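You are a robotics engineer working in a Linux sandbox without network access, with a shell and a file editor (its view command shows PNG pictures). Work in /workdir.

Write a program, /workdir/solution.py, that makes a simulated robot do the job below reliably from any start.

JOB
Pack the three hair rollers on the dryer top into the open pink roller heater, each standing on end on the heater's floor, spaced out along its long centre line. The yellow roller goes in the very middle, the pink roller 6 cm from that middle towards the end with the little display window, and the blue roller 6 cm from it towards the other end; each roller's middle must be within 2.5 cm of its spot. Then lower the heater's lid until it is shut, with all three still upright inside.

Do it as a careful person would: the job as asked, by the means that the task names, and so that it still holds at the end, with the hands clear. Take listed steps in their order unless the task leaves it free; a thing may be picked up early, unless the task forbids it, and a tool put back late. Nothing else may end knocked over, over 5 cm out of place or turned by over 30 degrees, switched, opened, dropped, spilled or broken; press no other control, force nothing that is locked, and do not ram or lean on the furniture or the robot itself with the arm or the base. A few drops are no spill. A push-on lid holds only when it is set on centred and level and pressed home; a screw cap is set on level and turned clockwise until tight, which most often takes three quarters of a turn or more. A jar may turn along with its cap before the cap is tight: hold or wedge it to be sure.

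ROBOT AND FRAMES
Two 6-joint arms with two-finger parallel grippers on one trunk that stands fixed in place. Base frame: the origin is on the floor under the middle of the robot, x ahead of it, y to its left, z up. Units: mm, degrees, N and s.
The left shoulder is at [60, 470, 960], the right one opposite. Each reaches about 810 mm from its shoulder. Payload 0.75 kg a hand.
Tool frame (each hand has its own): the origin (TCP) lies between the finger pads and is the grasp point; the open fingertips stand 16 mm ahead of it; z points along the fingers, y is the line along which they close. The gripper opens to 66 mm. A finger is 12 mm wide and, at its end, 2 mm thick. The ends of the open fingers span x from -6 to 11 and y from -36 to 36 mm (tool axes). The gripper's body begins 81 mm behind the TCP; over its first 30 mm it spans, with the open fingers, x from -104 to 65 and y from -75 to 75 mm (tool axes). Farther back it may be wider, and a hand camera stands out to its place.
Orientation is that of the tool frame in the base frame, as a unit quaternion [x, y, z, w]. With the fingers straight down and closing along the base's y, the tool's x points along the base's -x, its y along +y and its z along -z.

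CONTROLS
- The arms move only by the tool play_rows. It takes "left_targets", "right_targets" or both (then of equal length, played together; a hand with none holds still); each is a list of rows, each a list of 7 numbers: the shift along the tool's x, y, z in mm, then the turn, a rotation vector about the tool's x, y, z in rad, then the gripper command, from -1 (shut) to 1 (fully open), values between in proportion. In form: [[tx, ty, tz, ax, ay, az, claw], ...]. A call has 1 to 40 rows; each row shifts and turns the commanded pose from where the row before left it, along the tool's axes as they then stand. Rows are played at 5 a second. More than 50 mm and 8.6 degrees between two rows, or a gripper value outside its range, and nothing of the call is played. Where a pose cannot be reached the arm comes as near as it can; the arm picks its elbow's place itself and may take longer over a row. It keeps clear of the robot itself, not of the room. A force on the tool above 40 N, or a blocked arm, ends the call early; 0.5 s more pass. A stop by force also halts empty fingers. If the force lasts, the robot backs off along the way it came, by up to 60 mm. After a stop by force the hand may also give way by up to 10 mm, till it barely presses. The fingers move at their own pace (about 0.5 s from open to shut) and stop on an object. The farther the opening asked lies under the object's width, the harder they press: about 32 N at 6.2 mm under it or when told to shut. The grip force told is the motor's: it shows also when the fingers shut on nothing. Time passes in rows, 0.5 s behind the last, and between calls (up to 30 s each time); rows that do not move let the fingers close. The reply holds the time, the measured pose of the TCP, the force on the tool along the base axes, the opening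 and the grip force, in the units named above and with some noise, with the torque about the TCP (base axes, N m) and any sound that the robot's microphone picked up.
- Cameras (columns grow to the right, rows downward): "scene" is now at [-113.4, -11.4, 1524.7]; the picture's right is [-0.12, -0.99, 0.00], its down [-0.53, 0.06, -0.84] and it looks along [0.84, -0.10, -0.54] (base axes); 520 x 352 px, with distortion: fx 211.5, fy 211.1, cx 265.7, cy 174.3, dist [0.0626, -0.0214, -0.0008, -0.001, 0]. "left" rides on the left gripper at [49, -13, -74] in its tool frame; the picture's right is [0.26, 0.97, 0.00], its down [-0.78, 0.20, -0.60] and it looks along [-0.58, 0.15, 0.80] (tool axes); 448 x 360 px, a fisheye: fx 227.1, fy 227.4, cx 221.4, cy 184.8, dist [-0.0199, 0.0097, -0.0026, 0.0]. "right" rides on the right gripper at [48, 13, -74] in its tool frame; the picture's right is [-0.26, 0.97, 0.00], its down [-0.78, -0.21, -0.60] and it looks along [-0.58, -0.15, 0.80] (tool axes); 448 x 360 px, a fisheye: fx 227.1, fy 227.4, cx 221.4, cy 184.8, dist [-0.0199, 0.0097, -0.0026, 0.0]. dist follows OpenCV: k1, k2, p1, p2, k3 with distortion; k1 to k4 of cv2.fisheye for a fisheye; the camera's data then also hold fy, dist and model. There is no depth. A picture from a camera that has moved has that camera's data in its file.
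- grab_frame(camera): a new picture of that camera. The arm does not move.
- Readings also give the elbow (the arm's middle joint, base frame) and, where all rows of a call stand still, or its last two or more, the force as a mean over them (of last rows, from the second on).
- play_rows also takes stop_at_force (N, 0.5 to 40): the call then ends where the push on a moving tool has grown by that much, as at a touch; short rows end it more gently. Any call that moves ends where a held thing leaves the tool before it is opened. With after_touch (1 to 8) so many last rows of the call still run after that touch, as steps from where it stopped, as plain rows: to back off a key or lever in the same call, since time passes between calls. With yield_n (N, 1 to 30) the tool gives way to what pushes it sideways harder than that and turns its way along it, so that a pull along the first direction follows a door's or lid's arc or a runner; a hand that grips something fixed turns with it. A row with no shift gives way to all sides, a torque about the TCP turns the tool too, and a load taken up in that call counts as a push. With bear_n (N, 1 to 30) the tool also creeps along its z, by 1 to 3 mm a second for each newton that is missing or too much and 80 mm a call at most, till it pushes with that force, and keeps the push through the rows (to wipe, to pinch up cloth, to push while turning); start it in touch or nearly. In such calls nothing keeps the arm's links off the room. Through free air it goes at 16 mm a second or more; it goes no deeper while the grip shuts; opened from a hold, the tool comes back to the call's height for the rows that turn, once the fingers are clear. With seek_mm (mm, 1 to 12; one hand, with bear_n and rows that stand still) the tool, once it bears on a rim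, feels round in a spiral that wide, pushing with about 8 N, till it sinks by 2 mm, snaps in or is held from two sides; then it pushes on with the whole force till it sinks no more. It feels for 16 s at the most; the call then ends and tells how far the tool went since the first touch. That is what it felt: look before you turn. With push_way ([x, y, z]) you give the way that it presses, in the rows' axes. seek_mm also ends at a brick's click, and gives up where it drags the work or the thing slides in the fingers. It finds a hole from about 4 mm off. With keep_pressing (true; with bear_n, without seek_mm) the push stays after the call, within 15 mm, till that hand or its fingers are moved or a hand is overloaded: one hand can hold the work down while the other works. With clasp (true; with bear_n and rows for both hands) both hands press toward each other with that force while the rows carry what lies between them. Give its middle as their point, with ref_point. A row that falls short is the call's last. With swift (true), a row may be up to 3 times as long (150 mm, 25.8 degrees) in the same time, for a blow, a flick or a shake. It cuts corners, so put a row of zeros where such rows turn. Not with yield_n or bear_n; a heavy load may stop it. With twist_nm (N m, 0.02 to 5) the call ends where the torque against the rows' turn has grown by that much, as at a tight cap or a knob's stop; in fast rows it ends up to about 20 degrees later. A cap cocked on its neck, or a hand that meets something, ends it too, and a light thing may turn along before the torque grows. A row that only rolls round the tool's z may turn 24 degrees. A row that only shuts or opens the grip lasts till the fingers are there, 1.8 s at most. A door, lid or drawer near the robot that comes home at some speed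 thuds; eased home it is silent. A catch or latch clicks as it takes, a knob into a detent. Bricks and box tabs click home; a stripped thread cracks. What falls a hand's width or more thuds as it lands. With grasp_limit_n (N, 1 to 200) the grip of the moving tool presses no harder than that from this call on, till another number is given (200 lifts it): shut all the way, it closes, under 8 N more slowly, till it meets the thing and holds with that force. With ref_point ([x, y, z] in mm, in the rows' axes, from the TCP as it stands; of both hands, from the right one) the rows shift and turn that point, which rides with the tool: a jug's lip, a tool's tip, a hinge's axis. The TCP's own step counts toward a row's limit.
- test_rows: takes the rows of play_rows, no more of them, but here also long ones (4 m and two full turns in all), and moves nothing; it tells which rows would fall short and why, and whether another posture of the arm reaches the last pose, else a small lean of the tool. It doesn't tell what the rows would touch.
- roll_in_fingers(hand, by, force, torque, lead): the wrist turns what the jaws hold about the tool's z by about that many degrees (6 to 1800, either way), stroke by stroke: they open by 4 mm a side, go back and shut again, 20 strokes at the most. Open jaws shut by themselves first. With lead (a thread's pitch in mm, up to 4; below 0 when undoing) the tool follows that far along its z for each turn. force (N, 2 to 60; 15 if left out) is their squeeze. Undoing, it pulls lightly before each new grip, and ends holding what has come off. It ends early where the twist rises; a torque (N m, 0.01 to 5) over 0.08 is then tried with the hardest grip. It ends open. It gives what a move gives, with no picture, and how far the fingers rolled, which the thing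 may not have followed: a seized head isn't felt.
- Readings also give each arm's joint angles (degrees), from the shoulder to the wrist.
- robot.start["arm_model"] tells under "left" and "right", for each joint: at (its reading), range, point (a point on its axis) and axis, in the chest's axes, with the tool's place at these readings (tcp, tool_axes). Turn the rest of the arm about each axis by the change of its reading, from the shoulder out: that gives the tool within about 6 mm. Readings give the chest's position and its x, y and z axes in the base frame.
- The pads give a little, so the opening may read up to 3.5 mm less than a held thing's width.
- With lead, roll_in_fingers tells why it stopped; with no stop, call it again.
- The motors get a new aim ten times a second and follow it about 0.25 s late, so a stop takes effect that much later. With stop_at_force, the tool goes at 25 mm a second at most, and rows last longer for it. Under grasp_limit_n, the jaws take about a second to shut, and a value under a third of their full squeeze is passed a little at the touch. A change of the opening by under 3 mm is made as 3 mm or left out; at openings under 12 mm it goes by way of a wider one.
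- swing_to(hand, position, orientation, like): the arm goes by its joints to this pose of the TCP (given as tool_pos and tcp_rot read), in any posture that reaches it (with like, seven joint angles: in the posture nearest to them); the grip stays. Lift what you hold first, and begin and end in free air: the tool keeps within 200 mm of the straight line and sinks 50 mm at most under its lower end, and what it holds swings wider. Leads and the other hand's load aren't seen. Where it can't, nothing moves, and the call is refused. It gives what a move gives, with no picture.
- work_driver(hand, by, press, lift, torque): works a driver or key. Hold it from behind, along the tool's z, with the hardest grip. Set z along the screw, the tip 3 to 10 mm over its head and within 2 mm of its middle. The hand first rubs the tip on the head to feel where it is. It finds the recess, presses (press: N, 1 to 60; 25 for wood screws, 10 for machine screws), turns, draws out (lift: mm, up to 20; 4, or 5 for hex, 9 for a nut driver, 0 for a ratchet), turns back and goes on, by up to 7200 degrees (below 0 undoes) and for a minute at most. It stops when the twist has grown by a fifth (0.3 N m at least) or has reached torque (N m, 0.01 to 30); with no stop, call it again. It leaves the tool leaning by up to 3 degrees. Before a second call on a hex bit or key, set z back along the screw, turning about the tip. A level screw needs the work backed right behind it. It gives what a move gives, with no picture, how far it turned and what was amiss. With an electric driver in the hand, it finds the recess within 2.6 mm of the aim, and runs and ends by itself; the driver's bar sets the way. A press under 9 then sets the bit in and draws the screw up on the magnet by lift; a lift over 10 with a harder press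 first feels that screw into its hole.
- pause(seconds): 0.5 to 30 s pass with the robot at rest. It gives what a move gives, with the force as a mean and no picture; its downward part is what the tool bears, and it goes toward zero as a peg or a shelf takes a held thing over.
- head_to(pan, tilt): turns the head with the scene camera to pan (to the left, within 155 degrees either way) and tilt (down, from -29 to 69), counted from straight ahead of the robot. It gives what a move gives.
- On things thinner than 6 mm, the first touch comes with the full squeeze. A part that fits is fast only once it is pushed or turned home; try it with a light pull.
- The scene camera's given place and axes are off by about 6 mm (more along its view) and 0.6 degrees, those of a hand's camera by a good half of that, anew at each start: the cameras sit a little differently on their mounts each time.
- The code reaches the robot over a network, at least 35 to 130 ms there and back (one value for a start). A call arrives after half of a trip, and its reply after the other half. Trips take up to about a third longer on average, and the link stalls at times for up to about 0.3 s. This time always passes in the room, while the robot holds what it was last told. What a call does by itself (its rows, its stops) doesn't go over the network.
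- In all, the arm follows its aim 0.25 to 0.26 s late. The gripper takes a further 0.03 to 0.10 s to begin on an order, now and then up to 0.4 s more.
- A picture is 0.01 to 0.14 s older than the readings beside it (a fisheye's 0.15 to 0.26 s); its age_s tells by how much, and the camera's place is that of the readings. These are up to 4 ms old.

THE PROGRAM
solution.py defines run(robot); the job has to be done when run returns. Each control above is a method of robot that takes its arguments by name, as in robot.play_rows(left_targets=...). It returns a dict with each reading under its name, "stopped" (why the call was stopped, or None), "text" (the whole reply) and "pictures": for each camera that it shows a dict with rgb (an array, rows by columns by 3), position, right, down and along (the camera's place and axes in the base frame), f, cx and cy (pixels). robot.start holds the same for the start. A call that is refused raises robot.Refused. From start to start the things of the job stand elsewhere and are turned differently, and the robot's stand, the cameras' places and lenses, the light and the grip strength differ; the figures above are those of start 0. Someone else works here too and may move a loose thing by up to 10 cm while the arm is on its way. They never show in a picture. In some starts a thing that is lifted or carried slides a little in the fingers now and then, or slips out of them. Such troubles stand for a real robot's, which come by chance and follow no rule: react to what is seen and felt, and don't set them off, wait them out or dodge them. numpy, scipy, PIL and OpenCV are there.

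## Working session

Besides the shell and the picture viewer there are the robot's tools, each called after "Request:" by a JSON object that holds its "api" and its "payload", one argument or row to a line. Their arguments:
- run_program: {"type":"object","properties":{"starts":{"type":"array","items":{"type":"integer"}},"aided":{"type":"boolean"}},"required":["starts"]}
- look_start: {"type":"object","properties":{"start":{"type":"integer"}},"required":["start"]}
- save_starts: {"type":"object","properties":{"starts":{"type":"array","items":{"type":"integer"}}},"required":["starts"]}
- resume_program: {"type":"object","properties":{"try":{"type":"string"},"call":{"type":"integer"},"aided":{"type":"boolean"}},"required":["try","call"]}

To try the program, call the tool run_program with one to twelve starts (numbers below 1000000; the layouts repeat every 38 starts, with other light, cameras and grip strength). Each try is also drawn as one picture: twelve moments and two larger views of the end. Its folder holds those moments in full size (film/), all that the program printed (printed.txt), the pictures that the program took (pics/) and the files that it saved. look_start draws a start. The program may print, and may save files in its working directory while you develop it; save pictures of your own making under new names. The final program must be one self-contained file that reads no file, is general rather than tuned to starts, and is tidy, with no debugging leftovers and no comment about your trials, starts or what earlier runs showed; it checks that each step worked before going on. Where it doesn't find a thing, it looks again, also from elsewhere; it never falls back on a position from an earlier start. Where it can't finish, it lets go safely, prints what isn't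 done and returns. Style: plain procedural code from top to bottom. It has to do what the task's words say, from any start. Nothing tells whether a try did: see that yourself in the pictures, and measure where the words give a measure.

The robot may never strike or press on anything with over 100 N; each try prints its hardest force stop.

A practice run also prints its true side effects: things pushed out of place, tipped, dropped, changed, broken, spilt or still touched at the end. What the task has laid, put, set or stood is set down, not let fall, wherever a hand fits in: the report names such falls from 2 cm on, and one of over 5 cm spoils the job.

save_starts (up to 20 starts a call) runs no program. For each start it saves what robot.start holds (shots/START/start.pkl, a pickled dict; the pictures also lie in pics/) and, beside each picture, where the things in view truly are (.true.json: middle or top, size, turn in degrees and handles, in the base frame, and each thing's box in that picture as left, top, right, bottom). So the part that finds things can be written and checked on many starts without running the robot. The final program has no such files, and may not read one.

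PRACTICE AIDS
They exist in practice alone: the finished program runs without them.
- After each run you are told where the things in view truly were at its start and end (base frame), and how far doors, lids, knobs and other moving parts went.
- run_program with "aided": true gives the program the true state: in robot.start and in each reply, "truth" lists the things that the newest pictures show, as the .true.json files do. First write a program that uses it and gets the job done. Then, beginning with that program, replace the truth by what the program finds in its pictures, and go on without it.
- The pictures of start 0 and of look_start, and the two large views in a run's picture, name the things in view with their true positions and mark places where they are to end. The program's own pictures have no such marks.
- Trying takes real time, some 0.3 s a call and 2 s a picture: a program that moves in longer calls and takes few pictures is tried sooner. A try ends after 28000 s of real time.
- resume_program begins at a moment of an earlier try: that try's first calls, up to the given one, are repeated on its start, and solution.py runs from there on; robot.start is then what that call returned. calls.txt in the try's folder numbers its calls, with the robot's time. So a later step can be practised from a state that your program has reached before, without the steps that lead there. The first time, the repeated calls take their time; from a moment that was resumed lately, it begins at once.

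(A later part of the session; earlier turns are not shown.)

```bash
cd /workdir && cat src/d_look.py src/e_move.py
```

```text
# ---------------------------------------------------------------- finding things

def border_rays(patch, rays):
    return rays[patch & grow(~patch, 3)]


def in_tub(centre):
    return abs(centre[0]) < 50 and abs(centre[1]) < 95


def on_dryer(centre):
    beside_heater = box_distance(centre[:2], np.array([-95, -100]), np.array([55, 100])) > 5
    return beside_heater and box_distance(centre, *np.array(WORKSPACE)) < 0


def shift_of(before, after):
    """How far a roller's ends have moved."""
    tilt = np.linalg.norm(np.cross(before[1], after[1]))
    return np.linalg.norm(after[0] - before[0]) + tilt * ROLLER_LENGTH / 2


def screens(job, standing=True):
    """The boxes that can hide a roller: the heater's walls, ledge and lid, and the shades."""
    boxes = [(low - 2, high + 2) for low, high in HEATER_PARTS[[0, 1, 2, 3, 5]]] + SHADES * standing
    return [(np.zeros(3), np.eye(3), *np.array(box)) for box in boxes] + heater_boxes(job["lid"])[2:]


def guesses(view, sight, farthest, known):
    """Centres, axes and doubts to start a roller's fit from: where it was, standing, then lying."""
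    slack = 3.0 if farthest < 250 else 1.5
    if known is not None and known[1] is Z and angle_between(known[0] - view["at"], sight) < 12:
        floor = TUB_FLOOR * in_tub(known[0])
        yield floor, np.r_[known[0][:2], floor + ROLLER_LENGTH / 2], Z, [10, 10, slack, slack / 3, slack / 3, 0]
    postures = [(Z, ROLLER_LENGTH / 2, [80, 80, slack, slack / 3, slack / 3, 0])]
    postures += [(spin(Z, heading) @ X, ROLLER_RADIUS, [80, 80, slack, 0, 0, 60]) for heading in (0, 60, 120)]
    for (axis, height, doubt), floor in product(postures, (0, TUB_FLOOR)):
        way = at_height(view["at"], sight, floor + height * (1.6 if floor else 1)) - view["at"]
        centre = np.r_[(view["at"] + way * min(1, farthest / np.linalg.norm(way)))[:2], floor + height]
        if np.abs(centre[:2]).max() < (130 if floor else 520):
            yield floor, centre, axis, doubt


def find_roller(job, colour, view, rays, patch, hidden):
    """The roller that a patch shows and the doubt about its place, or None. Standing is likelier."""
    farthest = 1.1 * view["lens"]["f"] * np.sqrt(2 * ROLLER_RADIUS * ROLLER_LENGTH / patch.sum())
    best, least, walls = None, 1.8, (obstacles(job)[0], [])
    for floor, guess, axis, doubt in guesses(view, unit(rays[patch].mean(0)), farthest, job["rollers"].get(colour)):
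        standing = axis is Z
        (centre, lie), miss, share, vague = fit_roller(view, border_rays(patch, rays), hidden,
                                                       screens(job, standing), guess, axis, doubt)
        miss = (miss if standing else 1.5 * miss + 0.3) + 0.005 * vague
        fits = in_tub(centre) and obstacle_distance(roller_rims(centre, lie), walls).min() > -7 if floor else on_dryer(centre)
        note("   try", patch.sum(), floor, axis, doubt[0], centre, lie.round(2), "%.2f %.2f %.1f" % (miss, share, vague), fits, level=2)  #DBG
        if miss < least and share > (0.25 if standing else 0.6) and fits:
            vague = 2 * vague + 0.01 * np.linalg.norm(centre - view["at"]) / share
            best, least = ((centre, Z if standing else lie), vague), miss
        if least < 0.9:
            break
    return best


def roller_patches(mask):
    """The mask's largest patches; first, the largest together with what a cord may have cut off it."""
    patches = blobs(mask, 25)
    if len(patches) > 1:
        around = grow(patches[0], 2 * int(np.sqrt(patches[0].sum()) / 4) + 1)
        pieces = [patch for patch in patches if (patch & around).any()]
        if len(pieces) > 1:
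            patches.insert(0, np.any(pieces, axis=0))
    return patches


def note_rollers(job, view, masks, hidden):
    """Updates the places of the loose rollers that a picture shows, and returns their colours."""
    rays, seen = pixel_rays(view), []
    near = np.isfinite(ray_hits(view["at"], rays, (*job["room"], *np.array(WORKSPACE)))) & ~hidden
    for colour in sorted(set(SPOTS) - {arm["holds"] for arm in job["arms"].values()}):
        others = grow(np.any([mask for other, mask in masks.items() if other != colour], axis=0), 5)
        fits = (find_roller(job, colour, view, rays, patch, hidden | others) for patch in roller_patches(masks[colour] & near))
        found = next(filter(None, fits), None)
        if found is not None:
            (roller, vague), known = found, job["rollers"].get(colour)
            if known is None or vague < 1.3 * job["vague"][colour] or shift_of(known, roller) > 12 + 1.5 * vague:
                job["rollers"][colour], job["vague"][colour] = roller, vague
            seen.append(colour)
            note("  saw", colour, roller[0], "" if roller[1] is Z else "LYING %s" % roller[1].round(2), "+-%.1f" % vague, "" if job["rollers"][colour] is roller else "(kept)")  #DBG
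    return seen


def note_tops(job, view, image, hidden):
    """The same under the shut lid, through which a standing roller's top shows as a faint disc."""
    tint, seen = tint_of(blur(image, 1.8)), []
    tops = np.array(list(product(range(-34, 35, 2), range(-80, 81, 2), [TUB_FLOOR + ROLLER_LENGTH])))
    ring = roller_rims(np.zeros(3), Z, 24)[:24] * [1, 1, 0]
    inner, outer = (project(view, (tops[:, None] + scale * ring).reshape(-1, 3)) for scale in (0.8, 1.22))
    steps = np.stack([sample(tint[..., k], inner) - sample(tint[..., k], outer) for k in (0, 1)], axis=1)
    steps[sample(1.0 - hidden, inner) * sample(1.0 - hidden, outer) < 0.9] = 0
    for colour, (typical, _, _) in TINTS.items():
        a, b = unit(np.array(typical))
        along, across = (np.sort((steps @ way).reshape(-1, 24), axis=1) for way in ((a, b), (-b, a)))
        scores = along[:, 3:15].mean(1) - 0.7 * np.abs(across[:, 6:18].mean(1))
        note("  top", colour, tops[scores.argmax()][:2], "%.4f next %.4f" % (scores.max(), scores[np.linalg.norm(tops - tops[scores.argmax()], axis=1) > 12].max()))  #DBG
        if scores.max() > 0.008:
            job["rollers"][colour], job["vague"][colour] = (tops[scores.argmax()] - Z * ROLLER_LENGTH / 2, Z), 10.0
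            seen.append(colour)
    return seen


def note_load(job, arm, view, mask, hidden):
    """Measures how the held roller sits in the fingers; where little of it shows, only if it has sunk."""
    tcp, tool, _ = true_pose(arm, arm["q"])
    before = tcp + tool @ arm["load"][0], tool @ arm["load"][1]
    freedoms = [([2, 2, 10, 1.5, 1.5, 1.5], 2.6), ([10, 10, 10, 25, 25, 25], 1.3)]
    for patch, (doubt, allowed) in product(blobs(mask & ~hidden, 400)[:1], freedoms):
        (centre, axis), miss, share, _ = fit_roller(view, border_rays(patch, pixel_rays(view)), hidden,
                                                    screens(job), *before, doubt)
        note("  load", "z %.0f" % before[0][2], "moved", centre - before[0], "tilt %.1f miss %.2f share %.2f" % (angle_between(axis, before[1]), miss, share))  #DBG
        swung, sunk = angle_between(axis, before[1]) > 6, before[0][2] - centre[2]
        if miss < allowed and share > 0.45:
            arm["load"] = tool.T @ (centre - tcp), tool.T @ (axis if swung else before[1])
            (swung or sunk > 3) and note("  LOAD CHANGED")  #DBG
            return
        if miss < allowed and not swung:
            if share > 0.05 and sunk > 3:
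                arm["load"] = arm["load"][0] - sunk * tool[2], arm["load"][1]
                note("  LOAD CHANGED")  #DBG
            return


def from_heater(view, heater):
    back = spin(Z, -heater[3])
    return placed(view, -back @ heater[:3], back)


def follow_heater(job, heater):
    """Carries what is known over into the heater's new frame, if the heater has been moved."""
    change = (heater - job.setdefault("heater", heater)) * [1, 1, 0, 1]
    if np.linalg.norm(change * [1, 1, 0, 2]) > 10:
        print("The heater has been moved.")
        origin, axes = -spin(Z, -heater[3]) @ change[:3], spin(Z, -change[3])
        job["heater"], job["room"] = heater, (origin + axes @ job["room"][0], axes @ job["room"][1])
        for colour, (centre, axis) in job["rollers"].items():
            if not in_tub(centre):
                job["rollers"][colour] = origin + axes @ centre, Z if axis is Z else axes @ axis
        for arm in job["arms"].values():
            arm["calibration"] = arm["calibration"] + np.r_[np.zeros(9), change]
            arm["doubt"] = arm["doubt"] + np.diag(CALIBRATION_JOLT ** 2)


def survey(job):
    """Finds the heater and the rollers with the head camera. Returns whether it found the heater."""
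    picture = job["robot"].grab_frame(camera="scene")["pictures"]["scene"]
    view = view_of(picture)
    rays = pixel_rays(view)
    ground = at_height(view["at"], rays, DRYER_HEIGHT)
    ahead = (ground[..., 0] > 250) & (np.abs(ground[..., 1]) < 600)
    white = white_of(picture["rgb"][ahead & (ground[..., 0] < 900)])
    if white is None:
        return False
    image = picture["rgb"] / white
    masks, pink, dark = tint_masks(image), pinkness(image), blur(image.max(2), 1) < 30
    usable = ~grow(masks["blue"] | masks["yellow"] | dark, 3)
    for patch in blobs((blur(pink, 1.5) > 0.08) & ahead & (ground[..., 0] < 1300) & usable, 500):
        middle = at_height(view["at"], unit(rays[patch].mean(0)), DRYER_HEIGHT + TUB[1][2])
        fits = [fit_outline(pink, usable, lambda state: from_heater(view, state),
                            lambda v: heater_outline(v, job["lid"]),
                            np.r_[middle[:2], DRYER_HEIGHT, yaw], np.diag([25, 25, 4, 10.0]) ** 2)
                for yaw in range(-80, 81, 20)]
        heater, _, matched, shown = max(fits, key=lambda fit: fit[2])
        note("scene", heater, matched, shown)  #DBG
        if matched > max(80, 0.7 * shown):
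            follow_heater(job, heater)
            note_rollers(job, from_heater(view, heater), masks, grow(dark, 5))
            job["lost"] = False
            return True
    return False


def measure_mount(arm, picture):
    """Finds from the fingers' edges how far the hand camera sits off its given place."""
    camera = dict(arm["camera"], lens=picture)
    darkness = -0.35 * np.log(picture["rgb"].mean(2) + 60)
    mount, _, matched, shown = fit_outline(darkness, np.ones(darkness.shape), lambda s: placed(camera, s, np.eye(3)),
                                           lambda v: finger_outline(v, arm["gap"]), np.zeros(3), np.eye(3) * 2.8 ** 2)
    note("  mount", mount, matched, shown)  #DBG
    if matched > 0.6 * shown > 0:
        arm["mount"], arm["mount known"] = mount, True


def take_picture(job, arm):
    """A white-balanced hand picture, the camera in the tool's axes and the pixels that show nothing."""
    picture = job["robot"].grab_frame(camera=arm["hand"])["pictures"][arm["hand"]]
    if not arm["mount known"] and arm["holds"] is None and arm["gap"] > 40:
        measure_mount(arm, picture)
    camera = placed(dict(arm["camera"], lens=picture), arm["mount"], np.eye(3))
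    fingers = finger_mask(camera, arm["gap"])
    view = placed(camera, *true_pose(arm, arm["q"])[:2])
    rays = pixel_rays(view)
    ground = at_height(view["at"], rays, 0)
    heater = (np.zeros(3), np.eye(3), np.array([-110, -115, 0]), np.array([90, 115, 220]))
    bare = (np.abs(ground[..., :2] - [60, -100]) < [230, 330]).all(2) & np.isinf(ray_hits(view["at"], rays, heater))
    white = white_of(picture["rgb"][bare & ~fingers])
    if white is not None:
        arm["white"] = white
    return picture["rgb"] / arm["white"], camera, grow(fingers | (blur(picture["rgb"].max(2), 1.5) < 24), 5)


def look(job, arm, lid_moved=False):
    """Updates the arm's calibration, its load and the rollers' places. Returns what it saw."""
    image, camera, hidden = take_picture(job, arm)
    masks, pink, seen = tint_masks(image), pinkness(image), []
    dump("looks", DEBUG["n"] + 1, dict(arm, camera=dict(arm["camera"], lens=None)), dict(job["rollers"]), camera, job["lid"])  #DBG
    usable = ~grow(np.any([hidden] + [patch for colour in SPOTS for patch in blobs(masks[colour], 40)], axis=0), 9)

    def view_at(calibration):
        return placed(camera, *true_pose(arm, arm["q"], calibration)[:2])

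    if lid_moved:
        job["lid"] = fit_lid(pink, usable, view_at(arm["calibration"]), 3.0)
    drift = np.diag(CALIBRATION_DRIFT ** 2) * np.clip(np.abs(arm["q"] - arm["looked from"]).max() / 20, 0.2, 2)
    for jolt, least, share in ((0, 25, 0.48), (1, 60, 0.75)):
        calibration, doubt, matched, shown = fit_outline(
            pink, usable, view_at, lambda view: heater_outline(view, job["lid"]),
            arm["calibration"], arm["doubt"] + drift + jolt * np.diag(CALIBRATION_JOLT ** 2))
        note("  look", arm["hand"], "JOLT" * jolt, "%d/%d" % (matched, shown), "shift", true_pose(arm, arm["q"], calibration)[0] - true_pose(arm, arm["q"])[0], "cal", calibration)  #DBG
        if matched > max(least, share * shown):
            arm["calibration"], arm["doubt"], arm["looked from"] = calibration, doubt, arm["q"]
            seen.append("heater")
        if seen or shown < 60:
            break
    else:
        before = job["heater"]
        job["lost"] = not survey(job) or job["heater"] is not before
    view = view_at(arm["calibration"])
    if lid_moved and "heater" in seen:
        job["lid"] = fit_lid(pink, usable, view, 1.2)
        note("  LID", job["lid"])  #DBG
    if arm["holds"] is not None:
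        note_load(job, arm, view, masks[arm["holds"]], hidden)
    if job["lid"] > 60 and not job["lost"]:
        seen += note_rollers(job, view, masks, hidden)
    if job["lid"] <= LID_SHUT and "heater" in seen and not lid_moved:
        seen += note_tops(job, view, image, hidden)
    draw(job, arm, image, camera, view, usable)  #DBG
    return seen


# ---------------------------------------------------------------- moving

def joints_of(reply, hand):
    """An arm's joint readings, counted as forward() counts them."""
    waist, shoulder, _, elbow, roll, pitch, twist = reply[hand + "_joint angles"]
    side = -1 if hand == "left" else 1
    return np.array([side * waist, shoulder + ELBOW_OFFSET, elbow - ELBOW_OFFSET, side * roll, pitch, side * twist])


def new_arm(start, hand, heater):
    q = joints_of(start, hand)
    tcp, tool, _ = forward(hand, q)
    return {"hand": hand, "q": q, "home": q, "way": np.zeros(6), "lead": LEAD, "lead doubt": np.diag(LEAD_DOUBT ** 2),
            "sent": (tcp + [-0.7, 0, 2.5], spin(Y, -0.45) @ tool), "learnt at": tcp,
            "gap": start[hand + "_finger_gap"], "claw": 1.0, "holds": None, "load": None,
            "camera": placed(view_of(start["pictures"][hand]), -tool.T @ tcp, tool.T),
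            "mount": np.zeros(3), "mount known": False, "calibrated": False, "white": np.array([1.1, 1.0, 0.93]),
            "calibration": np.r_[np.zeros(9), heater], "doubt": np.diag(CALIBRATION_DOUBT ** 2), "looked from": q}


def is_parked(arm):
    return np.abs(arm["q"] - arm["home"]).max() < 4


def lead_terms(hand, q, way):
    """Turns sags and frictions into each joint's lead. The shoulder's grow as the arm stretches."""
    tcp, tool, _ = forward(hand, q)
    stretch = (np.hypot(*(tcp - 100 * tool[:, 2] - SHOULDERS[hand])[:2]) / 550 - 1) * np.eye(6)[1]
    return np.c_[np.diag(1 + 1.3 * stretch), np.diag(way * (1 + 0.7 * stretch))]


def learn_lead(arm, command, moved, distance):
    """Kalman update of the leads and of the commanded pose, from the joints that have just moved."""
    hand, tcp = arm["hand"], forward(arm["hand"], command)[0]
    carry = np.eye(18)
    carry[12:15, 15:] = np.radians(np.cross(np.eye(3), arm["learnt at"] - tcp))
    doubt = carry @ arm["lead doubt"] @ carry.T + np.diag(LEAD_DRIFT ** 2 * np.repeat([distance / 20, 1], [12, 6]))
    terms, to_joints = lead_terms(hand, arm["q"], arm["way"]), np.linalg.inv(jacobian(hand, command))
    noise = (to_joints * np.repeat([0.54, 0.115], 3) ** 2 @ to_joints.T + np.diag([0.065, 0.13, 0.1, 0.065, 0.065, 0.065]) ** 2)
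    slopes, surprise = np.c_[terms, -to_joints][moved], (command - arm["q"] - terms @ arm["lead"])[moved]
    gain = doubt @ slopes.T @ np.linalg.inv(slopes @ doubt @ slopes.T + noise[moved][:, moved])
    change = gain @ surprise
    arm["lead"], arm["lead doubt"], arm["learnt at"] = arm["lead"] + change[:12], doubt - gain @ slopes @ doubt, tcp
    arm["sent"] = arm["sent"][0] + change[12:15], spin(change[15:], 1) @ arm["sent"][1]


def play(job, arm, rows, **options):
    """Plays rows with the claw as it is and takes in the readings. Returns why it stopped, or None."""
    hand = arm["hand"]
    rows = [[float(v) for v in (*row, arm["claw"])] for row in rows]
    for first in range(0, len(rows), 40):
        reply = job["robot"].play_rows(**{hand + "_targets": rows[first:first + 40]}, **options)
        arm["q"], arm["gap"] = joints_of(reply, hand), reply[hand + "_finger_gap"]
        job["last"] = reply  #DBG
        "heard" in reply["text"] and note("HEARD", reply["text"].split("heard")[1][:60])  #DBG
        if reply["stopped"]:
            note("STOPPED", reply["stopped"][:70], reply["time"], arm["q"], reply[hand + "_contact_force"])  #DBG
            arm["way"] = np.zeros(6)
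            arm["sent"] = forward(hand, arm["q"] + 0.73 * lead_terms(hand, arm["q"], arm["way"]) @ arm["lead"])[:2]
            arm["lead doubt"] = arm["lead doubt"] + np.diag(np.repeat([0, 8, 1.5], [12, 3, 3]) ** 2)
            arm["learnt at"] = arm["sent"][0]
            return reply["stopped"]
    return None


def set_gap(job, arm, gap, **options):
    arm["claw"] = gap / 33.0 - 1
    play(job, arm, np.zeros((3, 6)), **options)
    note("  gap", gap, "->", arm["gap"], job["last"][arm["hand"] + "_grip_force"])  #DBG


def rows_to(arm, command):
    """Rows that take the commanded pose to that of a posture."""
    (tcp, tool), (next_tcp, next_tool, _) = arm["sent"], forward(arm["hand"], command)
    arm["sent"], turn = (next_tcp, next_tool), rotation_vector(tool.T @ next_tool)
    parts = int(max(np.linalg.norm(next_tcp - tcp) / 45, np.degrees(np.linalg.norm(turn)) / 8)) + 1
    return [np.r_[(next_tcp - tcp) @ tool @ cv2.Rodrigues(turn * part / parts)[0], turn] / parts for part in range(parts)]


def move(job, arm, path, pace=25.0, touching=False, resumes=6):
    """Goes through a list of postures, `pace` mm a row. Returns whether it got to the last one.

    A joint only follows once its command leads it by its friction, so that lead is added in
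    whichever way the joint has to go. On a stretched arm friction alone can read as a force that
    stops the call; there the rest of the path is taken up again.
    """
    hand, start, here = arm["hand"], arm["q"], arm["q"]
    rows, passed, turned_at = [], [], start
    for index, goal in enumerate(path):
        way = np.where(np.abs(goal - here) > 0.06, np.sign(goal - here), arm["way"])
        turned_at = np.where(way == arm["way"], turned_at, here)
        length = np.linalg.norm(forward(hand, goal)[0] - forward(hand, here)[0])
        steps = int(max(length, 5 * np.abs(goal - here).max()) / pace) + 1
        for q in np.linspace(here, goal, steps + 1)[int(index > 0 and np.all(way == arm["way"])):]:
            rows += rows_to(arm, q + lead_terms(hand, q, way) @ arm["lead"])
            passed.append((q, index))
        arm["way"], here = way, goal
    command = here + lead_terms(hand, here, arm["way"]) @ arm["lead"]
    if play(job, arm, rows + [np.zeros(6)] * 2):
        index = min(passed, key=lambda row: np.linalg.norm(row[0] - arm["q"]))[1]
        stretched = arm["q"][2] < STRETCHED_ELBOW and not touching
        return stretched and resumes > 0 and move(job, arm, path[index:], pace, resumes=resumes - 1)
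    note("  move", hand, len(rows), "t", job["last"]["time"], "at", true_pose(arm, arm["q"])[0], "err", true_pose(arm, arm["q"])[0] - true_pose(arm, here)[0], "dq", (arm["q"] - here).round(2).tolist(), "gap", arm["gap"], "F", job["last"][hand + "_contact_force"])  #DBG
    dump("moves", hand, arm["sent"], start, turned_at, arm["q"], here, command - here, arm["way"], touching, job["last"][hand + "_tool_pos"], job["last"][hand + "_tcp_rot"], job["last"][hand + "_contact_force"])  #DBG
    moved = arm["way"] * (arm["q"] - turned_at) > 0.12
    if moved.any() and not touching:
        learn_lead(arm, command, moved, np.abs(here - start).max())
    return True


def settle(job, arm, goal, tolerance=(1.8, 1.8, 3.0)):
    """Repeats small moves till the TCP has come to rest at the goal, within a tolerance for each axis."""
    wanted, wanted_tool, _ = true_pose(arm, goal)
    for _ in range(3):
        tcp, tool, _ = true_pose(arm, arm["q"])
        miss = np.r_[spin(Z, arm["calibration"][12]) @ (wanted - tcp), np.degrees(rotation_vector(wanted_tool @ tool.T))]
        if np.linalg.norm(miss[:3] / tolerance) < 1:
            break
        slopes = jacobian(arm["hand"], arm["q"])
        step = np.linalg.solve(slopes.T @ slopes + 0.7 * np.eye(6), slopes.T @ miss)
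        if not move(job, arm, [arm["q"] + step], pace=8):
            return False
    return True


def straight(arm, start, end, tool, give=0):
    """Postures along a straight line, without its start, or None if it is out of reach."""
    steps = int(np.linalg.norm(end - start) / 15) + 2
    path = [joints_for(arm, tcp, tool, give) for tcp in np.linspace(start, end, steps)[1:]]
    return None if any(q is None for q in path) else path


def postures_along(route):
    return (q for a, b in zip(route, route[1:])
            for q in np.linspace(a, b, int(np.abs((b - a) * [1, 1, 1, 0.4, 0.5, 0.3]).max() / 1.5) + 2)[1:])


def routes_to(arm, goal):
    """Lists of postures that lead to a goal: direct, raised, drawn back or by the resting place."""
    start = arm["q"]
    ends = [true_pose(arm, q)[0] for q in (start, goal)]
    routes = [[start, goal]]
    for rise, back, shares in product((0, 30, 60, 100, 160, 220), (0, 40, 90, 160),
                                      ((0.5,), (0,), (1,), (0.2, 0.8), (0, 1), (0, 0.25, 0.5, 0.75, 1))):
        vias = []
        for share in shares:
            tool = true_pose(arm, start + share * (goal - start))[1]
            offset = rise * Z - back * unit(tool[:, 2] * [1, 1, 0] + 0.2 * X)
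            vias.append(joints_for(arm, ends[0] + share * (ends[1] - ends[0]) + offset, tool, 20))
        if all(q is not None for q in vias):
            routes.append([start, *vias, goal])
            if shares == (0, 1):
                routes.append([start, vias[0], arm["home"], vias[1], goal])
    return routes


def route_length(arm, route):
    return np.linalg.norm(np.diff([forward(arm["hand"], q)[0] for q in route], axis=0), axis=1).sum()


def travel(job, arm, goal, margin=22):
    """Goes to a posture by the shortest route that keeps a margin; near a tight end, less will do."""
    things, routes = obstacles(job), sorted(routes_to(arm, goal), key=lambda route: route_length(arm, route))
    ends = [(q, clearance(arm, q, arm["gap"], things, arm["load"])) for q in (arm["q"], goal)]

    def is_clear(q, ample, slack, growth):
        enough = min(ample, *(room - slack + growth * route_length(arm, [end, q]) for end, room in ends))
        return clearance(arm, q, arm["gap"], things, arm["load"]) >= enough

    for demand, route in product(((margin, 2, 0.15), (margin / 2, 3, 0.05), (margin / 3, 4, 0)), routes):
        if all(is_clear(q, *demand) for q in postures_along(route)):
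            note("  travel", len(route) - 2, "vias, demand", demand)  #DBG
            return move(job, arm, route[1:])
    note("  NO ROUTE", ends)  #DBG
    return False
```

```bash
cd /workdir && cat src/f_plan.py
```

```text
# ---------------------------------------------------------------- choosing grasps and places

def load_at(lean):
    """Centre and upward axis, in the tool's axes, of a roller taken at this lean."""
    axis = aim(0, lean).T @ Z
    return GRIP_POINT - axis * (ROLLER_LENGTH / 2 - GRIP_DEPTHS[lean]), axis


def strain(path):
    """A penalty for postures near the ends of the joints' ranges."""
    spare = np.minimum(np.array(path) - JOINT_LOW, JOINT_HIGH - np.array(path)).min(0)
    return 0.25 * np.maximum([0, 4, 16, 10, 12, 10] - spare, 0).sum() + np.abs(path[0][3:]) @ [0.01, 0, 0.004]


def grasps(job, colour, roller, choices, step=3):
    """For each (hand, lean), the best way to take a roller: (score, tool axes, gap)."""
    (centre, axis), things, best = roller, obstacles(job, colour), {}
    for (hand, lean), end, heading in product(choices, (1,) if axis is Z else (1, -1), range(-180, 180, step)):
        arm, tool = job["arms"][hand], swing(Z, end * axis) @ aim(heading, lean)
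        tcp = centre - tool @ load_at(lean)[0]
        path = [joints_for(arm, tcp, tool) if tool[2, 2] < -0.2 else None]
        if path[0] is not None:
            path += [joints_for(arm, tcp - back * tool[:, 2], tool, back // 10) for back in (35, 80)]
        if any(q is None for q in path):
            continue
        for gap, room in PICK_GAPS:
            cost, least = strain(path[:1]) + 12 * abs(tool[2, 1]), best.get((hand, lean), (-np.inf,))[0]
            for q in path:
                if room > -1 and room - cost > least:
                    room = min(room, clearance(arm, q, gap, things))
            if room > -1 and room - cost > least:
                best[hand, lean] = room - cost, tool, gap
    return best


def standing_pose(load, place, heading, tilt):
    """TCP and tool axes that stand the load on a place, with the tool leaning `tilt` too much."""
    centre, axis = load
    tool = aim(0, np.degrees(np.arctan2(-axis[0], -axis[2])))
    tool = spin(Z, heading) @ spin(Y, -tilt) @ swing(tool @ axis, Z) @ tool
    lowest = (roller_rims(centre, axis) @ tool[2]).min()
    return np.r_[place[:2] - (tool @ centre)[:2], place[2] - lowest], tool


def hover_height(place):
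    return TUB[1][2] - TUB_FLOOR + 15 if in_tub(place) else 45


def over(arm, tcp, tool, height):
    """The posture at a height on the way down to a pose; higher up it lies a little nearer."""
    back = unit(tool[:, 2] * [1, 1, 0]) * 0.25 * max(height - 25, 0)
    return joints_for(arm, tcp + height * Z - back, tool, int(max(height - 10, 0) / 6))


def rate_setting(arm, load, setting, things, least):
    """The room on the way down to a place and out again, less the strain; -inf if under `least`."""
    tcp, tool = standing_pose(load, *setting)
    room, cost = AMPLE_ROOM, None
    for height in (0, 15, 45, 70, hover_height(setting[0]), -3):
        q = over(arm, tcp, tool, height)
        if q is None:
            return -np.inf
        cost = strain([q]) if cost is None else cost
        if room - cost > least and height >= 0:
            held = (2 * ROLLER_RADIUS, things, load) if height else (RELEASE_GAP, things)
            room = min(room, clearance(arm, q, *held))
        if room < 1.5 or room - cost <= least:
            return -np.inf
    return room - cost


def best_setting(job, arm, colour, load, places, tilts=(0,)):
    """The best score and (place, heading, tilt) for standing a load on one of the (place, cost) pairs."""
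    things, best = obstacles(job, colour), (-np.inf, None)
    for tilt, (place, cost), heading in product(tilts, places, sorted(range(-90, 91, 10), key=abs)):
        cost += 0.08 * tilt ** 2
        if AMPLE_ROOM - cost > best[0]:
            score = rate_setting(arm, load, (place, heading, tilt), things, best[0] + cost) - cost
            if score > best[0]:
                best = score, (place, heading, tilt)
    return best


def tub_places(colour):
    """Places near a roller's spot, each with a cost for how far off it lies."""
    spot = SPOTS[colour]
    inward = -np.sign(spot[1]) * np.array([0, 4, 8, 11]) if spot[1] else (0, -4, 4)
    places = [(np.r_[spot + [x, y], TUB_FLOOR], 0.02 * (x * x + y * y)) for x, y in product((0, 5, 10), inward)]
    return sorted(places, key=lambda place: place[1])


def tub_scores(job, colour):
    """The (hand, lean) pairs that can stand the roller on its spot well enough, with their scores."""
    scores = {(hand, lean): best_setting(job, arm, colour, load_at(lean), tub_places(colour))[0]
              for (hand, arm), lean in product(job["arms"].items(), TUB_LEANS)}
    enough = min(max(scores.values()) - 1.5, 2.5)
    return {key: score for key, score in scores.items() if score > enough}


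def staging_places(job, colour, fits, near):
    """Free places beside the heater from which a roller can be taken again and put in, with costs."""
    things, places = obstacles(job, colour), []
    for x, y in product((-145, -85, -30, 25), (-225, -170, -85, 0, 85, 170, 225)):
        centre = np.array([x, y, ROLLER_LENGTH / 2])
        if on_dryer(centre) and obstacle_distance(centre[None] + 30 * Z, things)[0] > 50:
            options = grasps(job, colour, (centre, Z), fits, 20)
            score = max((min(grasp[0], 10) + fits[key] for key, grasp in options.items()), default=0)
            places.append((np.array([x, y, 0.0]), 20 - score + 0.015 * np.linalg.norm(centre - near)))
    return sorted(places, key=lambda place: place[1])


def choose_grasp(job, colour):
    """(hand, lean, tool axes, gap): one that fits into the tub, else one for a regrasp."""
    roller, fits = job["rollers"][colour], tub_scores(job, colour)
    options = grasps(job, colour, roller, fits)
    scores = {key: 0.5 * grasp[0] + fits[key] for key, grasp in options.items() if grasp[0] > 4}
    if fits and not scores:
        options = grasps(job, colour, roller, product(SHOULDERS, GRIP_DEPTHS))
        places = staging_places(job, colour, fits, roller[0]) if options else []
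        for (hand, lean), grasp in options.items():
            score, setting = best_setting(job, job["arms"][hand], colour, load_at(lean), places)
            if setting is not None:
                scores[hand, lean] = grasp[0] + 0.3 * score + fits.get((hand, lean), -4)
    note("plan", colour, "fits", *["%s%d:%.0f" % (k[0][0], k[1], v) for k, v in fits.items()], "grasps", *["%s%d:%.0f" % (k[0][0], k[1], v[0]) for k, v in options.items()])  #DBG
    if not scores:
        return None
    key = max(scores, key=scores.get)
    return (*key, *options[key][1:])


def choose_setting(job, arm, aside=False):
    """(place, heading, tilt) for the held roller: its spot if that can be done, else beside the heater."""
    colour, tilts = arm["holds"], (0, 3, -3, 6, -6)
    score, setting = best_setting(job, arm, colour, arm["load"], tub_places(colour), tilts)
    if aside or score < 0:
        fits = tub_scores(job, colour)
        if aside or score < max(fits.values(), default=np.inf) - 4:
            places = staging_places(job, colour, fits, true_pose(arm, arm["q"])[0])
            score, setting = best_setting(job, arm, colour, arm["load"], places, tilts + (10, -10))
    note("setting %.1f" % score, setting)  #DBG
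    return setting


def astride_lid(arm, angle, flip, slant, inset):
    """The posture with the fingertips either side of the lid, `inset` in from its side edge."""
    side, axes = np.sign(SHOULDERS[arm["hand"]][1]), lid_axes(angle)
    along, across = axes @ [-np.sin(np.radians(slant)), -side * np.cos(np.radians(slant)), 0], flip * axes[:, 2]
    tool = np.c_[np.cross(across, along), across, along]
    edge = HINGE + axes @ [LID_HOLD, side * LID_PLATE[1][1], 0.5]
    return joints_for(arm, edge + inset * along - tool @ FINGERTIP, tool)


def choose_leading(job, arms, end):
    """The arm and the postures that lead the lid to an angle: coming in, along its arc, and drawing out."""
    best, things = (np.inf, None), obstacles(dict(job, lid=0))
    angles = np.linspace(job["lid"], end, 13)
    for arm, flip, first, last in product(arms, (1, -1), (0, 15, 30), (0, 15, 30)):
        slants = np.linspace(first, last, 13)
        coming = [astride_lid(arm, angles[0], flip, first, inset) for inset in (-45, -15, 0, LID_INSET)]
        arc = [astride_lid(arm, angle, flip, slant, LID_INSET) for angle, slant in zip(angles, slants)]
        leaving = [astride_lid(arm, end + ease, flip, last, inset)
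                   for ease, inset in ((-1.5, 7), (-2.5, 0), (-2, -12), (3, -45))]
        path = coming + arc + leaving
        if all(q is not None for q in path) and np.abs(np.diff(path, axis=0)).max() < 25:
            room = min(clearance(arm, q, LID_GAP, things) for q in coming + arc[:-2] + leaving[-1:])
            cost = strain(path) + 0.02 * (first + last) + np.abs(arm["q"] - path[0]).max() / 100 - 0.3 * min(room, 12)
            note("  leading", arm["hand"], flip, first, last, "room %.0f cost %.1f" % (room, cost), path[3], path[-4], level=2)  #DBG
            if room > 4 and cost < best[0]:
                best = cost, (arm, coming, arc, leaving)
    return best[1]


def pressing_places(tool):
    """TCPs that bring shut fingertips down on the lid's front, to its shut height and past it."""
    tip = tool @ FINGERTIP
    lowest = (finger_points(0) @ tool[2]).min()
    return [np.array([-38 - tip[0], -tip[1], HINGE[2] + LID_PLATE[1][2] - lowest + height])
            for height in (55, 30, 12, 0, -6)]


def lifting_places(tool):
    """TCPs that bring the upper corner of shut fingertips in under the lid's tab and up along its arc."""
    under = np.array([LID_TAB[1][0] - 10, 0, LID_TAB[0][2] - 7])
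    corners = [HINGE + lid_axes(0) @ (under + [back, 0, -8]) for back in (45, 20, 0)]
    corners += [HINGE + lid_axes(angle) @ under for angle in np.linspace(0, LID_LIFTED, 7)]
    return [corner - tool @ [FINGER[0, 1], 0, FINGER[0, 0]] for corner in corners]


def choose_push(job, places_for, leans):
    """The arm and the postures for a push on the lid, of which the first three touch nothing."""
    best, things = (np.inf, None), obstacles(dict(job, lid=0))
    for arm, heading, lean in product(job["arms"].values(), range(-60, 61, 20), leans):
        tool = aim(heading, lean)
        path = [joints_for(arm, tcp, tool) for tcp in places_for(tool)]
        if all(q is not None for q in path) and all(clearance(arm, q, 0, things) > 3 for q in path[:3]):
            cost = strain(path) + 0.005 * abs(heading) + np.abs(arm["q"] - path[0]).max() / 40 + 3 * is_parked(arm)
            if cost < best[0]:
                best = cost, (arm, path)
    return best[1]
```

```bash
cd /workdir && cat src/g_steps.py src/y_run.py src/z_debug.py
```

```text
# ---------------------------------------------------------------- the steps of the job

def stands_in_tub(job, colour):
    centre, axis = job["rollers"].get(colour, (None, None))
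    return axis is Z and in_tub(centre)


def off_spot(job, colour):
    return np.linalg.norm(job["rollers"][colour][0][:2] - SPOTS[colour]) if stands_in_tub(job, colour) else np.inf


def is_packed(job, colour):
    return off_spot(job, colour) < SPOT_TOLERANCE


def all_packed(job):
    return all(is_packed(job, colour) for colour in SPOTS)


def forget(job, colour):
    """Drops a roller's place, keeping it only as a hint of where to look first."""
    if colour in job["rollers"]:
        job["hints"][colour] = job["rollers"].pop(colour)[0]


def leave_wall(job, arm):
    """Turns an arm that stands close to the side wall inward, and makes that its resting place."""
    inward = -np.sign(SHOULDERS[arm["hand"]][1]) * np.eye(6)[0]
    turns = [turn for turn in (0, 6, 12, 18) if clearance(arm, arm["q"] + turn * inward, 66, obstacles(job)) > 45]
    if turns and turns[0] > 0:
        arm["home"] = arm["q"] + turns[0] * inward
        move(job, arm, [arm["home"]], pace=15)


def park(job, but=None):
    """Takes the arms to their resting places, so that the dryer top is free for the other one."""
    return all([is_parked(arm) or travel(job, arm, arm["home"], 40) for arm in job["arms"].values() if arm is not but])


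def find_heater(job):
    """Looks for the heater with the head camera, if need be with the arms away and the head turned."""
    if survey(job) or (park(job) and survey(job)):
        return True
    for pan, tilt in ((0, 35), (-25, 35), (25, 35)):
        job["robot"].head_to(pan=pan, tilt=tilt)
        if survey(job):
            return True
    return False


def look_at(job, arm, point, heading, distance=250, **options):
    """Looks at a point with a hand camera, if the arm can get there with room to spare."""
    tool = aim(heading, 28)
    tcp = point - distance * aim(heading, 40)[:, 2] - tool @ arm["camera"]["at"]
    goal = joints_for(arm, tcp, tool, 15)
    if goal is None or clearance(arm, goal, arm["gap"], obstacles(job)) < 25:
        return []
    return look(job, arm, **options) if park(job, arm) and travel(job, arm, goal, 40) else []


def look_at_heater(job, arm, times, **options):
    """Looks at the heater from this arm's side and from the front. Returns whether it was seen."""
    side, sightings = np.sign(SHOULDERS[arm["hand"]][1]), 0
    for heading, distance in ((45, 300), (15, 230), (35, 260), (60, 260), (15, 320)):
        if sightings < times and not job["lost"]:
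            sightings += "heater" in look_at(job, arm, np.array([-30, side * 20, 50]), -side * heading, distance, **options)
    return sightings > 0


def calibrate(job, arm):
    """Before an arm's first work, finds how it stands to the heater."""
    if not arm["calibrated"]:
        arm["calibrated"] = look_at_heater(job, arm, 2)
    return arm["calibrated"]


def search(job, colour):
    """Looks for a roller with the head, then with the hands all round the heater and into it."""
    hint = job["hints"].get(colour, np.array([140, -60, 30]))
    if not in_tub(hint):
        survey(job)
    views = [(arm, np.array([x, np.sign(SHOULDERS[hand][1]) * y, 40]), -np.sign(SHOULDERS[hand][1]) * heading)
             for hand, arm in job["arms"].items()
             for x, y, heading in ((10, 30, 15), (10, -30, 15), (10, 0, 60), (130, 70, 75), (110, 130, 45), (0, 200, 15),
                                   (-130, 0, 30), (-120, 170, 10), (200, 180, 40), (50, 320, 0))]
    while views and colour not in job["rollers"] and not job["lost"]:
        costs = [np.linalg.norm(point - hint) + 80 * is_parked(arm) for arm, point, _ in views]
        arm, point, heading = views.pop(int(np.argmin(costs)))
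        if arm["gap"] < PICK_GAP - 3:
            set_gap(job, arm, 66)
        if calibrate(job, arm) and colour not in job["rollers"]:
            look_at(job, arm, point, heading, 220)
    if colour not in job["rollers"] and park(job):
        survey(job)
    return colour in job["rollers"]


def back_out(job, arm, distance):
    """Draws the hand back along its fingers."""
    tcp, tool, _ = true_pose(arm, arm["q"])
    path = straight(arm, tcp, tcp - distance * tool[:, 2], tool, 15)
    return path is not None and move(job, arm, path, pace=10)


def still_holds(job, arm):
    """Whether the roller is still between the fingers. If it has gone, it is left to come to rest."""
    if arm["holds"] is not None and arm["gap"] < 18:
        print("The", arm["holds"], "roller slipped out of the fingers.")
        job["hints"][arm["holds"]] = true_pose(arm, arm["q"])[0] * [1, 1, 0]
        arm["holds"] = arm["load"] = None
        job["robot"].pause(seconds=3)
    return arm["holds"] is not None


def pick(job, colour, hand, lean, tool, gap):
    """Takes a roller and lifts it, looking at it twice on the way in. Returns whether it is held."""
    arm, planned, (held_at, up) = job["arms"][hand], job["rollers"][colour], load_at(lean)
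    note("PICK", colour, hand, lean, tool[:, 2].round(2), gap, planned[0])  #DBG

    def stand_off(back):
        centre, axis = job["rollers"][colour]
        turned = swing(tool @ up, axis * np.sign(axis @ tool @ up)) @ tool
        return joints_for(arm, centre - turned @ (held_at + back * Z), turned, 3 + back // 10)

    set_gap(job, arm, gap)
    if stand_off(80) is None or not (park(job, arm) and travel(job, arm, stand_off(80))):
        return False
    for stages in ((70, 50, 32), (22, 10, 0)):
        job["vague"][colour] = np.inf
        if colour not in look(job, arm):
            forget(job, colour)
            return False
        path = [stand_off(back) for back in stages]
        if shift_of(planned, job["rollers"][colour]) > (12 if gap == PICK_GAP else 5) or any(q is None for q in path):
            return False
        if not (move(job, arm, path, pace=9) and settle(job, arm, path[-1])):
            back_out(job, arm, 60)
            return False
    tcp, reached, _ = true_pose(arm, arm["q"])
    centre, axis = job["rollers"][colour]
    forget(job, colour)
    set_gap(job, arm, 0, grasp_limit_n=GRIP_FORCE)
    if not 20 < arm["gap"] < 2 * ROLLER_RADIUS + 3:
        set_gap(job, arm, gap)
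        back_out(job, arm, 80)
        look(job, arm)
        return False
    arm["holds"] = colour
    arm["load"] = (centre - tcp) @ reached * [1, 0, 1], unit(axis @ reached * [1, 0, 1] * np.sign(axis @ reached @ up))
    note("  expected load", *arm["load"], "nominal", held_at)  #DBG
    path = [over(arm, tcp, reached, height) for height in np.linspace(0, hover_height(centre), 5)[1:]]
    move(job, arm, [q for q in path if q is not None] or [arm["q"]], pace=12)
    if still_holds(job, arm):
        look(job, arm)
    return arm["holds"] is not None


def set_down(job, arm, place, heading, tilt):
    """Stands the held roller on a place. Returns False if it has to start anew or has lost it."""
    colour, planned, hover = arm["holds"], arm["load"], hover_height(place)

    def postures(*heights):
        pose = standing_pose(arm["load"], place, heading, tilt)
        path = [over(arm, *pose, height) for height in heights]
        return [] if any(q is None for q in path) else path

    if not (postures(hover) and travel(job, arm, postures(hover)[0])):
        return False
    for heights in (np.linspace(hover, 22, 6), (22, 14, 7)):
        if not still_holds(job, arm):
            return False
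        look(job, arm)
        if job["lost"] or np.linalg.norm(np.cross(planned[1], arm["load"][1])) > 0.05 or not postures(*heights):
            return False
        if heights[0] == hover and not settle(job, arm, postures(hover)[0], (3, 3, 8)):
            return False
        if not (move(job, arm, postures(*heights)[1:], pace=9) and settle(job, arm, postures(*heights)[-1], (1.8, 1.8, 5))):
            return False
    for _ in range(3):
        if not (still_holds(job, arm) and postures(0, -2)):
            return False
        move(job, arm, postures(-2), pace=3, touching=True)
        if true_pose(arm, arm["q"])[0][2] < true_pose(arm, postures(0)[0])[0][2] + 1.5:
            break
    let_go(job, arm)
    job["hints"][colour] = place
    return colour in look(job, arm)


def let_go(job, arm):
    set_gap(job, arm, RELEASE_GAP)
    arm["holds"] = arm["load"] = None
    back_out(job, arm, 100)


def carry(job, arm, aside=False):
    """Sets down what the hand holds, on its spot if it can. Returns whether the hand is empty."""
    for attempt in range(6):
        if still_holds(job, arm) and (not job["lost"] or find_heater(job)):
            setting = choose_setting(job, arm, aside or attempt > 3)
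            if setting is not None:
                set_down(job, arm, *setting)
    return not still_holds(job, arm)


def bring(job, colour):
    """Takes one roller to its spot, or to a place for a regrasp. Returns False if it finds no way."""
    if colour not in job["rollers"]:
        return search(job, colour) or job["lost"]
    grasp = choose_grasp(job, colour)
    if grasp is None:
        return False
    arm = job["arms"][grasp[0]]
    if not arm["calibrated"]:
        return calibrate(job, arm) or job["lost"]
    return not pick(job, colour, *grasp) or carry(job, arm)


def confirm_packing(job):
    """Looks afresh at each roller in the tub. Returns whether all three stand on their spots."""
    for colour in SPOTS:
        forget(job, colour)
    look_at_heater(job, min(job["arms"].values(), key=is_parked), 1)
    return all((colour in job["rollers"] or search(job, colour)) and is_packed(job, colour) for colour in SPOTS)


def pack_rollers(job):
    """Packs the outer rollers first, as that leaves the fingers most room. Returns whether all are in."""
    stuck = []
    for _ in range(40):
        if job["lost"] and not find_heater(job):
            return False
        waiting = [colour for colour in SPOTS if not is_packed(job, colour)]
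        if not waiting and confirm_packing(job):
            return True
        if waiting:
            colour = min(waiting, key=lambda colour: (stuck.count(colour), colour in job["rollers"]))
            if stuck.count(colour) > 1 or any(arm["holds"] for arm in job["arms"].values()):
                return False
            if not bring(job, colour):
                stuck.append(colour)
                forget(job, colour)
    return False


def look_at_lid(job):
    """Measures the lid's angle from the side. Returns whether that worked."""
    arm = min(job["arms"].values(), key=is_parked)
    set_gap(job, arm, 50)
    goals = [astride_lid(arm, 14, flip, slant, -45) for flip, slant in product((1, -1), (0, 15, 30))]
    goals = [q for q in goals if q is not None and clearance(arm, q, arm["gap"], obstacles(job)) > 15]
    if goals and travel(job, arm, min(goals, key=lambda q: np.abs(q - arm["q"]).sum())):
        if "heater" in look(job, arm, lid_moved=True):
            return True
    return look_at_heater(job, arm, 1, lid_moved=True)


def lead_lid(job, end):
    """Leads the lid between the fingers to an angle."""
    plan = choose_leading(job, job["arms"].values(), end)
    if plan is None or not calibrate(job, plan[0]):
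        return
    arm = plan[0]
    set_gap(job, arm, 36)
    if not (park(job, arm) and travel(job, arm, plan[1][0])):
        return
    look(job, arm)
    plan = choose_leading(job, [arm], end)
    if plan is None or job["lost"]:
        return
    _, coming, arc, leaving = plan
    if move(job, arm, coming, pace=9) and settle(job, arm, coming[-1]):
        set_gap(job, arm, LID_GAP)
        if move(job, arm, arc[1:], pace=12) and settle(job, arm, arc[-1], (3, 3, 2)) and move(job, arm, leaving, pace=5):
            job["lid"] = end
            return
    back_out(job, arm, 60)


def ready_to_push(job, plan):
    """Shuts the fingers and brings them up to the lid. Returns whether they got there."""
    if plan is None or not calibrate(job, plan[0]):
        return False
    arm, path = plan
    set_gap(job, arm, 0)
    return park(job, arm) and travel(job, arm, path[0]) and move(job, arm, path[1:3], pace=6)


def press_lid(job):
    """Eases the lid's front home. Returns whether the fingertips got down to its shut height."""
    plan = choose_push(job, pressing_places, (30, 45))
    if not ready_to_push(job, plan):
        return False
    arm, path = plan
    move(job, arm, path[3:], pace=0.8, touching=True)
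    short = true_pose(arm, arm["q"])[0][2] - true_pose(arm, path[3])[0][2]
    note("  pressed, short by %.1f" % short)  #DBG
    move(job, arm, path[2::-1], pace=10)
    return short < 8


def lift_lid(job):
    """Lifts the lid by its tab, far enough for the fingers to get astride it."""
    plan = choose_push(job, lifting_places, (70, 78))
    if ready_to_push(job, plan):
        arm, path = plan
        if settle(job, arm, path[2]) and move(job, arm, path[3:], pace=4):
            job["lid"] = LID_LIFTED
        back_out(job, arm, 60)


def shut_lid(job):
    """Lowers the lid, presses it home and looks at it after each. Returns whether it is shut."""
    for _ in range(6):
        if job["lost"] and not find_heater(job):
            return False
        home = press_lid(job) if job["lid"] < 20 else lead_lid(job, LID_LOWERED)
        if look_at_lid(job) and home and job["lid"] <= LID_SHUT:
            return True
    return False


def open_lid(job):
    """Lifts the lid, leads it up and looks at it after each. Returns whether it stands open."""
    for _ in range(4):
        if job["lost"] and not find_heater(job):
            return False
        if job["lid"] < 20:
            lift_lid(job)
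        else:
            lead_lid(job, LID_OPEN + 2)
        if look_at_lid(job) and job["lid"] > LID_OPEN - 7:
            return True
    return False


def confirm_under_lid(job):
    """Looks at the rollers through the shut lid. Returns whether all three still stand on their spots."""
    for colour in SPOTS:
        forget(job, colour)
    arm = min(job["arms"].values(), key=is_parked)
    side = np.sign(SHOULDERS[arm["hand"]][1])
    for heading, y, distance in ((15, 0, 200), (45, 0, 250), (0, -30, 210), (25, 30, 180)):
        if not all_packed(job):
            look_at(job, arm, np.array([-10, side * y, 70]), -side * heading, distance)
    return all_packed(job)


def pack_and_shut(job):
    """The job itself; if a roller is amiss under the lid, that is opened again. Returns whether it is shut."""
    for reopenings in range(3):
        if not (pack_rollers(job) or all(stands_in_tub(job, colour) for colour in SPOTS)) or not shut_lid(job):
            return False
        if confirm_under_lid(job) or reopenings == 2:
            break
        print("Not every roller is seen on its spot under the lid, so the lid is opened again.")
        if not open_lid(job):
            return shut_lid(job)
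    return True


def finish(job):
    """Sets down anything that is still held and takes the hands away."""
    for arm in job["arms"].values():
        if not carry(job, arm, aside=True):
            tcp, tool, _ = true_pose(arm, arm["q"])
            points, things = tcp + np.r_[hand_points(30), roller_rims(*arm["load"])] @ tool.T, obstacles(job)
            drop = next(drop for drop in range(0, 900, 2) if obstacle_distance(points - drop * Z, things).min() < 0)
            move(job, arm, straight(arm, tcp, tcp - drop * Z, tool, 15) or [arm["q"]], pace=8, touching=True)
            let_go(job, arm)
    park(job)


def run(robot):
    job = {"robot": robot, "arms": {}, "rollers": {}, "vague": {}, "hints": {}, "lid": LID_OPEN,
           "room": (np.zeros(3), np.eye(3)), "lost": True}
    shut = False
    try:
        if find_heater(job):
            job["arms"] = {hand: new_arm(robot.start, hand, job["heater"]) for hand in SHOULDERS}
            for arm in job["arms"].values():
                leave_wall(job, arm)
            shut = pack_and_shut(job)
    except robot.Refused as refusal:
        print("The robot refused a call:", refusal)
    try:
        finish(job)
    except robot.Refused as refusal:
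        print("The hands could not be taken away:", refusal)
    if job["lost"]:
        print("The heater could not be found.")
    for colour in SPOTS:
        if is_packed(job, colour):
            print(f"The {colour} roller stands {off_spot(job, colour):.0f} mm from its spot.")
        else:
            print(f"Not done: the {colour} roller was not seen standing on its spot.")
    print("The lid is shut." if shut else "Not done: the lid is not shut.")


DEBUG = {"level": 1, "n": 0, "file": "log.txt"}
np.set_printoptions(precision=1, suppress=True, linewidth=220)


def note(*words, level=1):
    if level <= DEBUG["level"]:
        if DEBUG["file"]:
            with open(DEBUG["file"], "a") as f:
                print(*words, file=f)
        else:
            print(*words)


def draw(job, arm, image, camera, view, usable):
    im = cv2.resize((255 * np.clip(image / 255, 0, 1) ** 0.8).astype(np.uint8), None, fx=2, fy=2, interpolation=cv2.INTER_CUBIC)
    def dots(v, pts, col):
        if len(pts):
            for u in project(v, pts):
                if np.abs(u).max() < 2000:
                    cv2.circle(im, tuple(((u + .5) * 2).astype(int).tolist()), 1, col, -1)
    dots(view, outline_pixels(view, heater_outline(view, job["lid"]), usable.astype(np.float32))[0], (0, 160, 0))
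    dots(camera, finger_outline(camera, arm["gap"])[0], (0, 255, 255))
    for c, r in job["rollers"].items():
        dots(view, roller_rims(*r, 24), (255, 0, 0))
    if arm["load"] is not None:
        dots(camera, roller_rims(*arm["load"], 24), (0, 0, 255))
    DEBUG["n"] += 1
    note("  (dbg %d)" % DEBUG["n"])
    cv2.imwrite(DEBUG.get("dir", "") + "dbg_%02d.jpg" % DEBUG["n"], im[..., ::-1])


def dump(name, *things):
    import pickle
    if DEBUG["file"]:
        with open(name + ".pkl", "ab") as f:
            pickle.dump(things, f)
```

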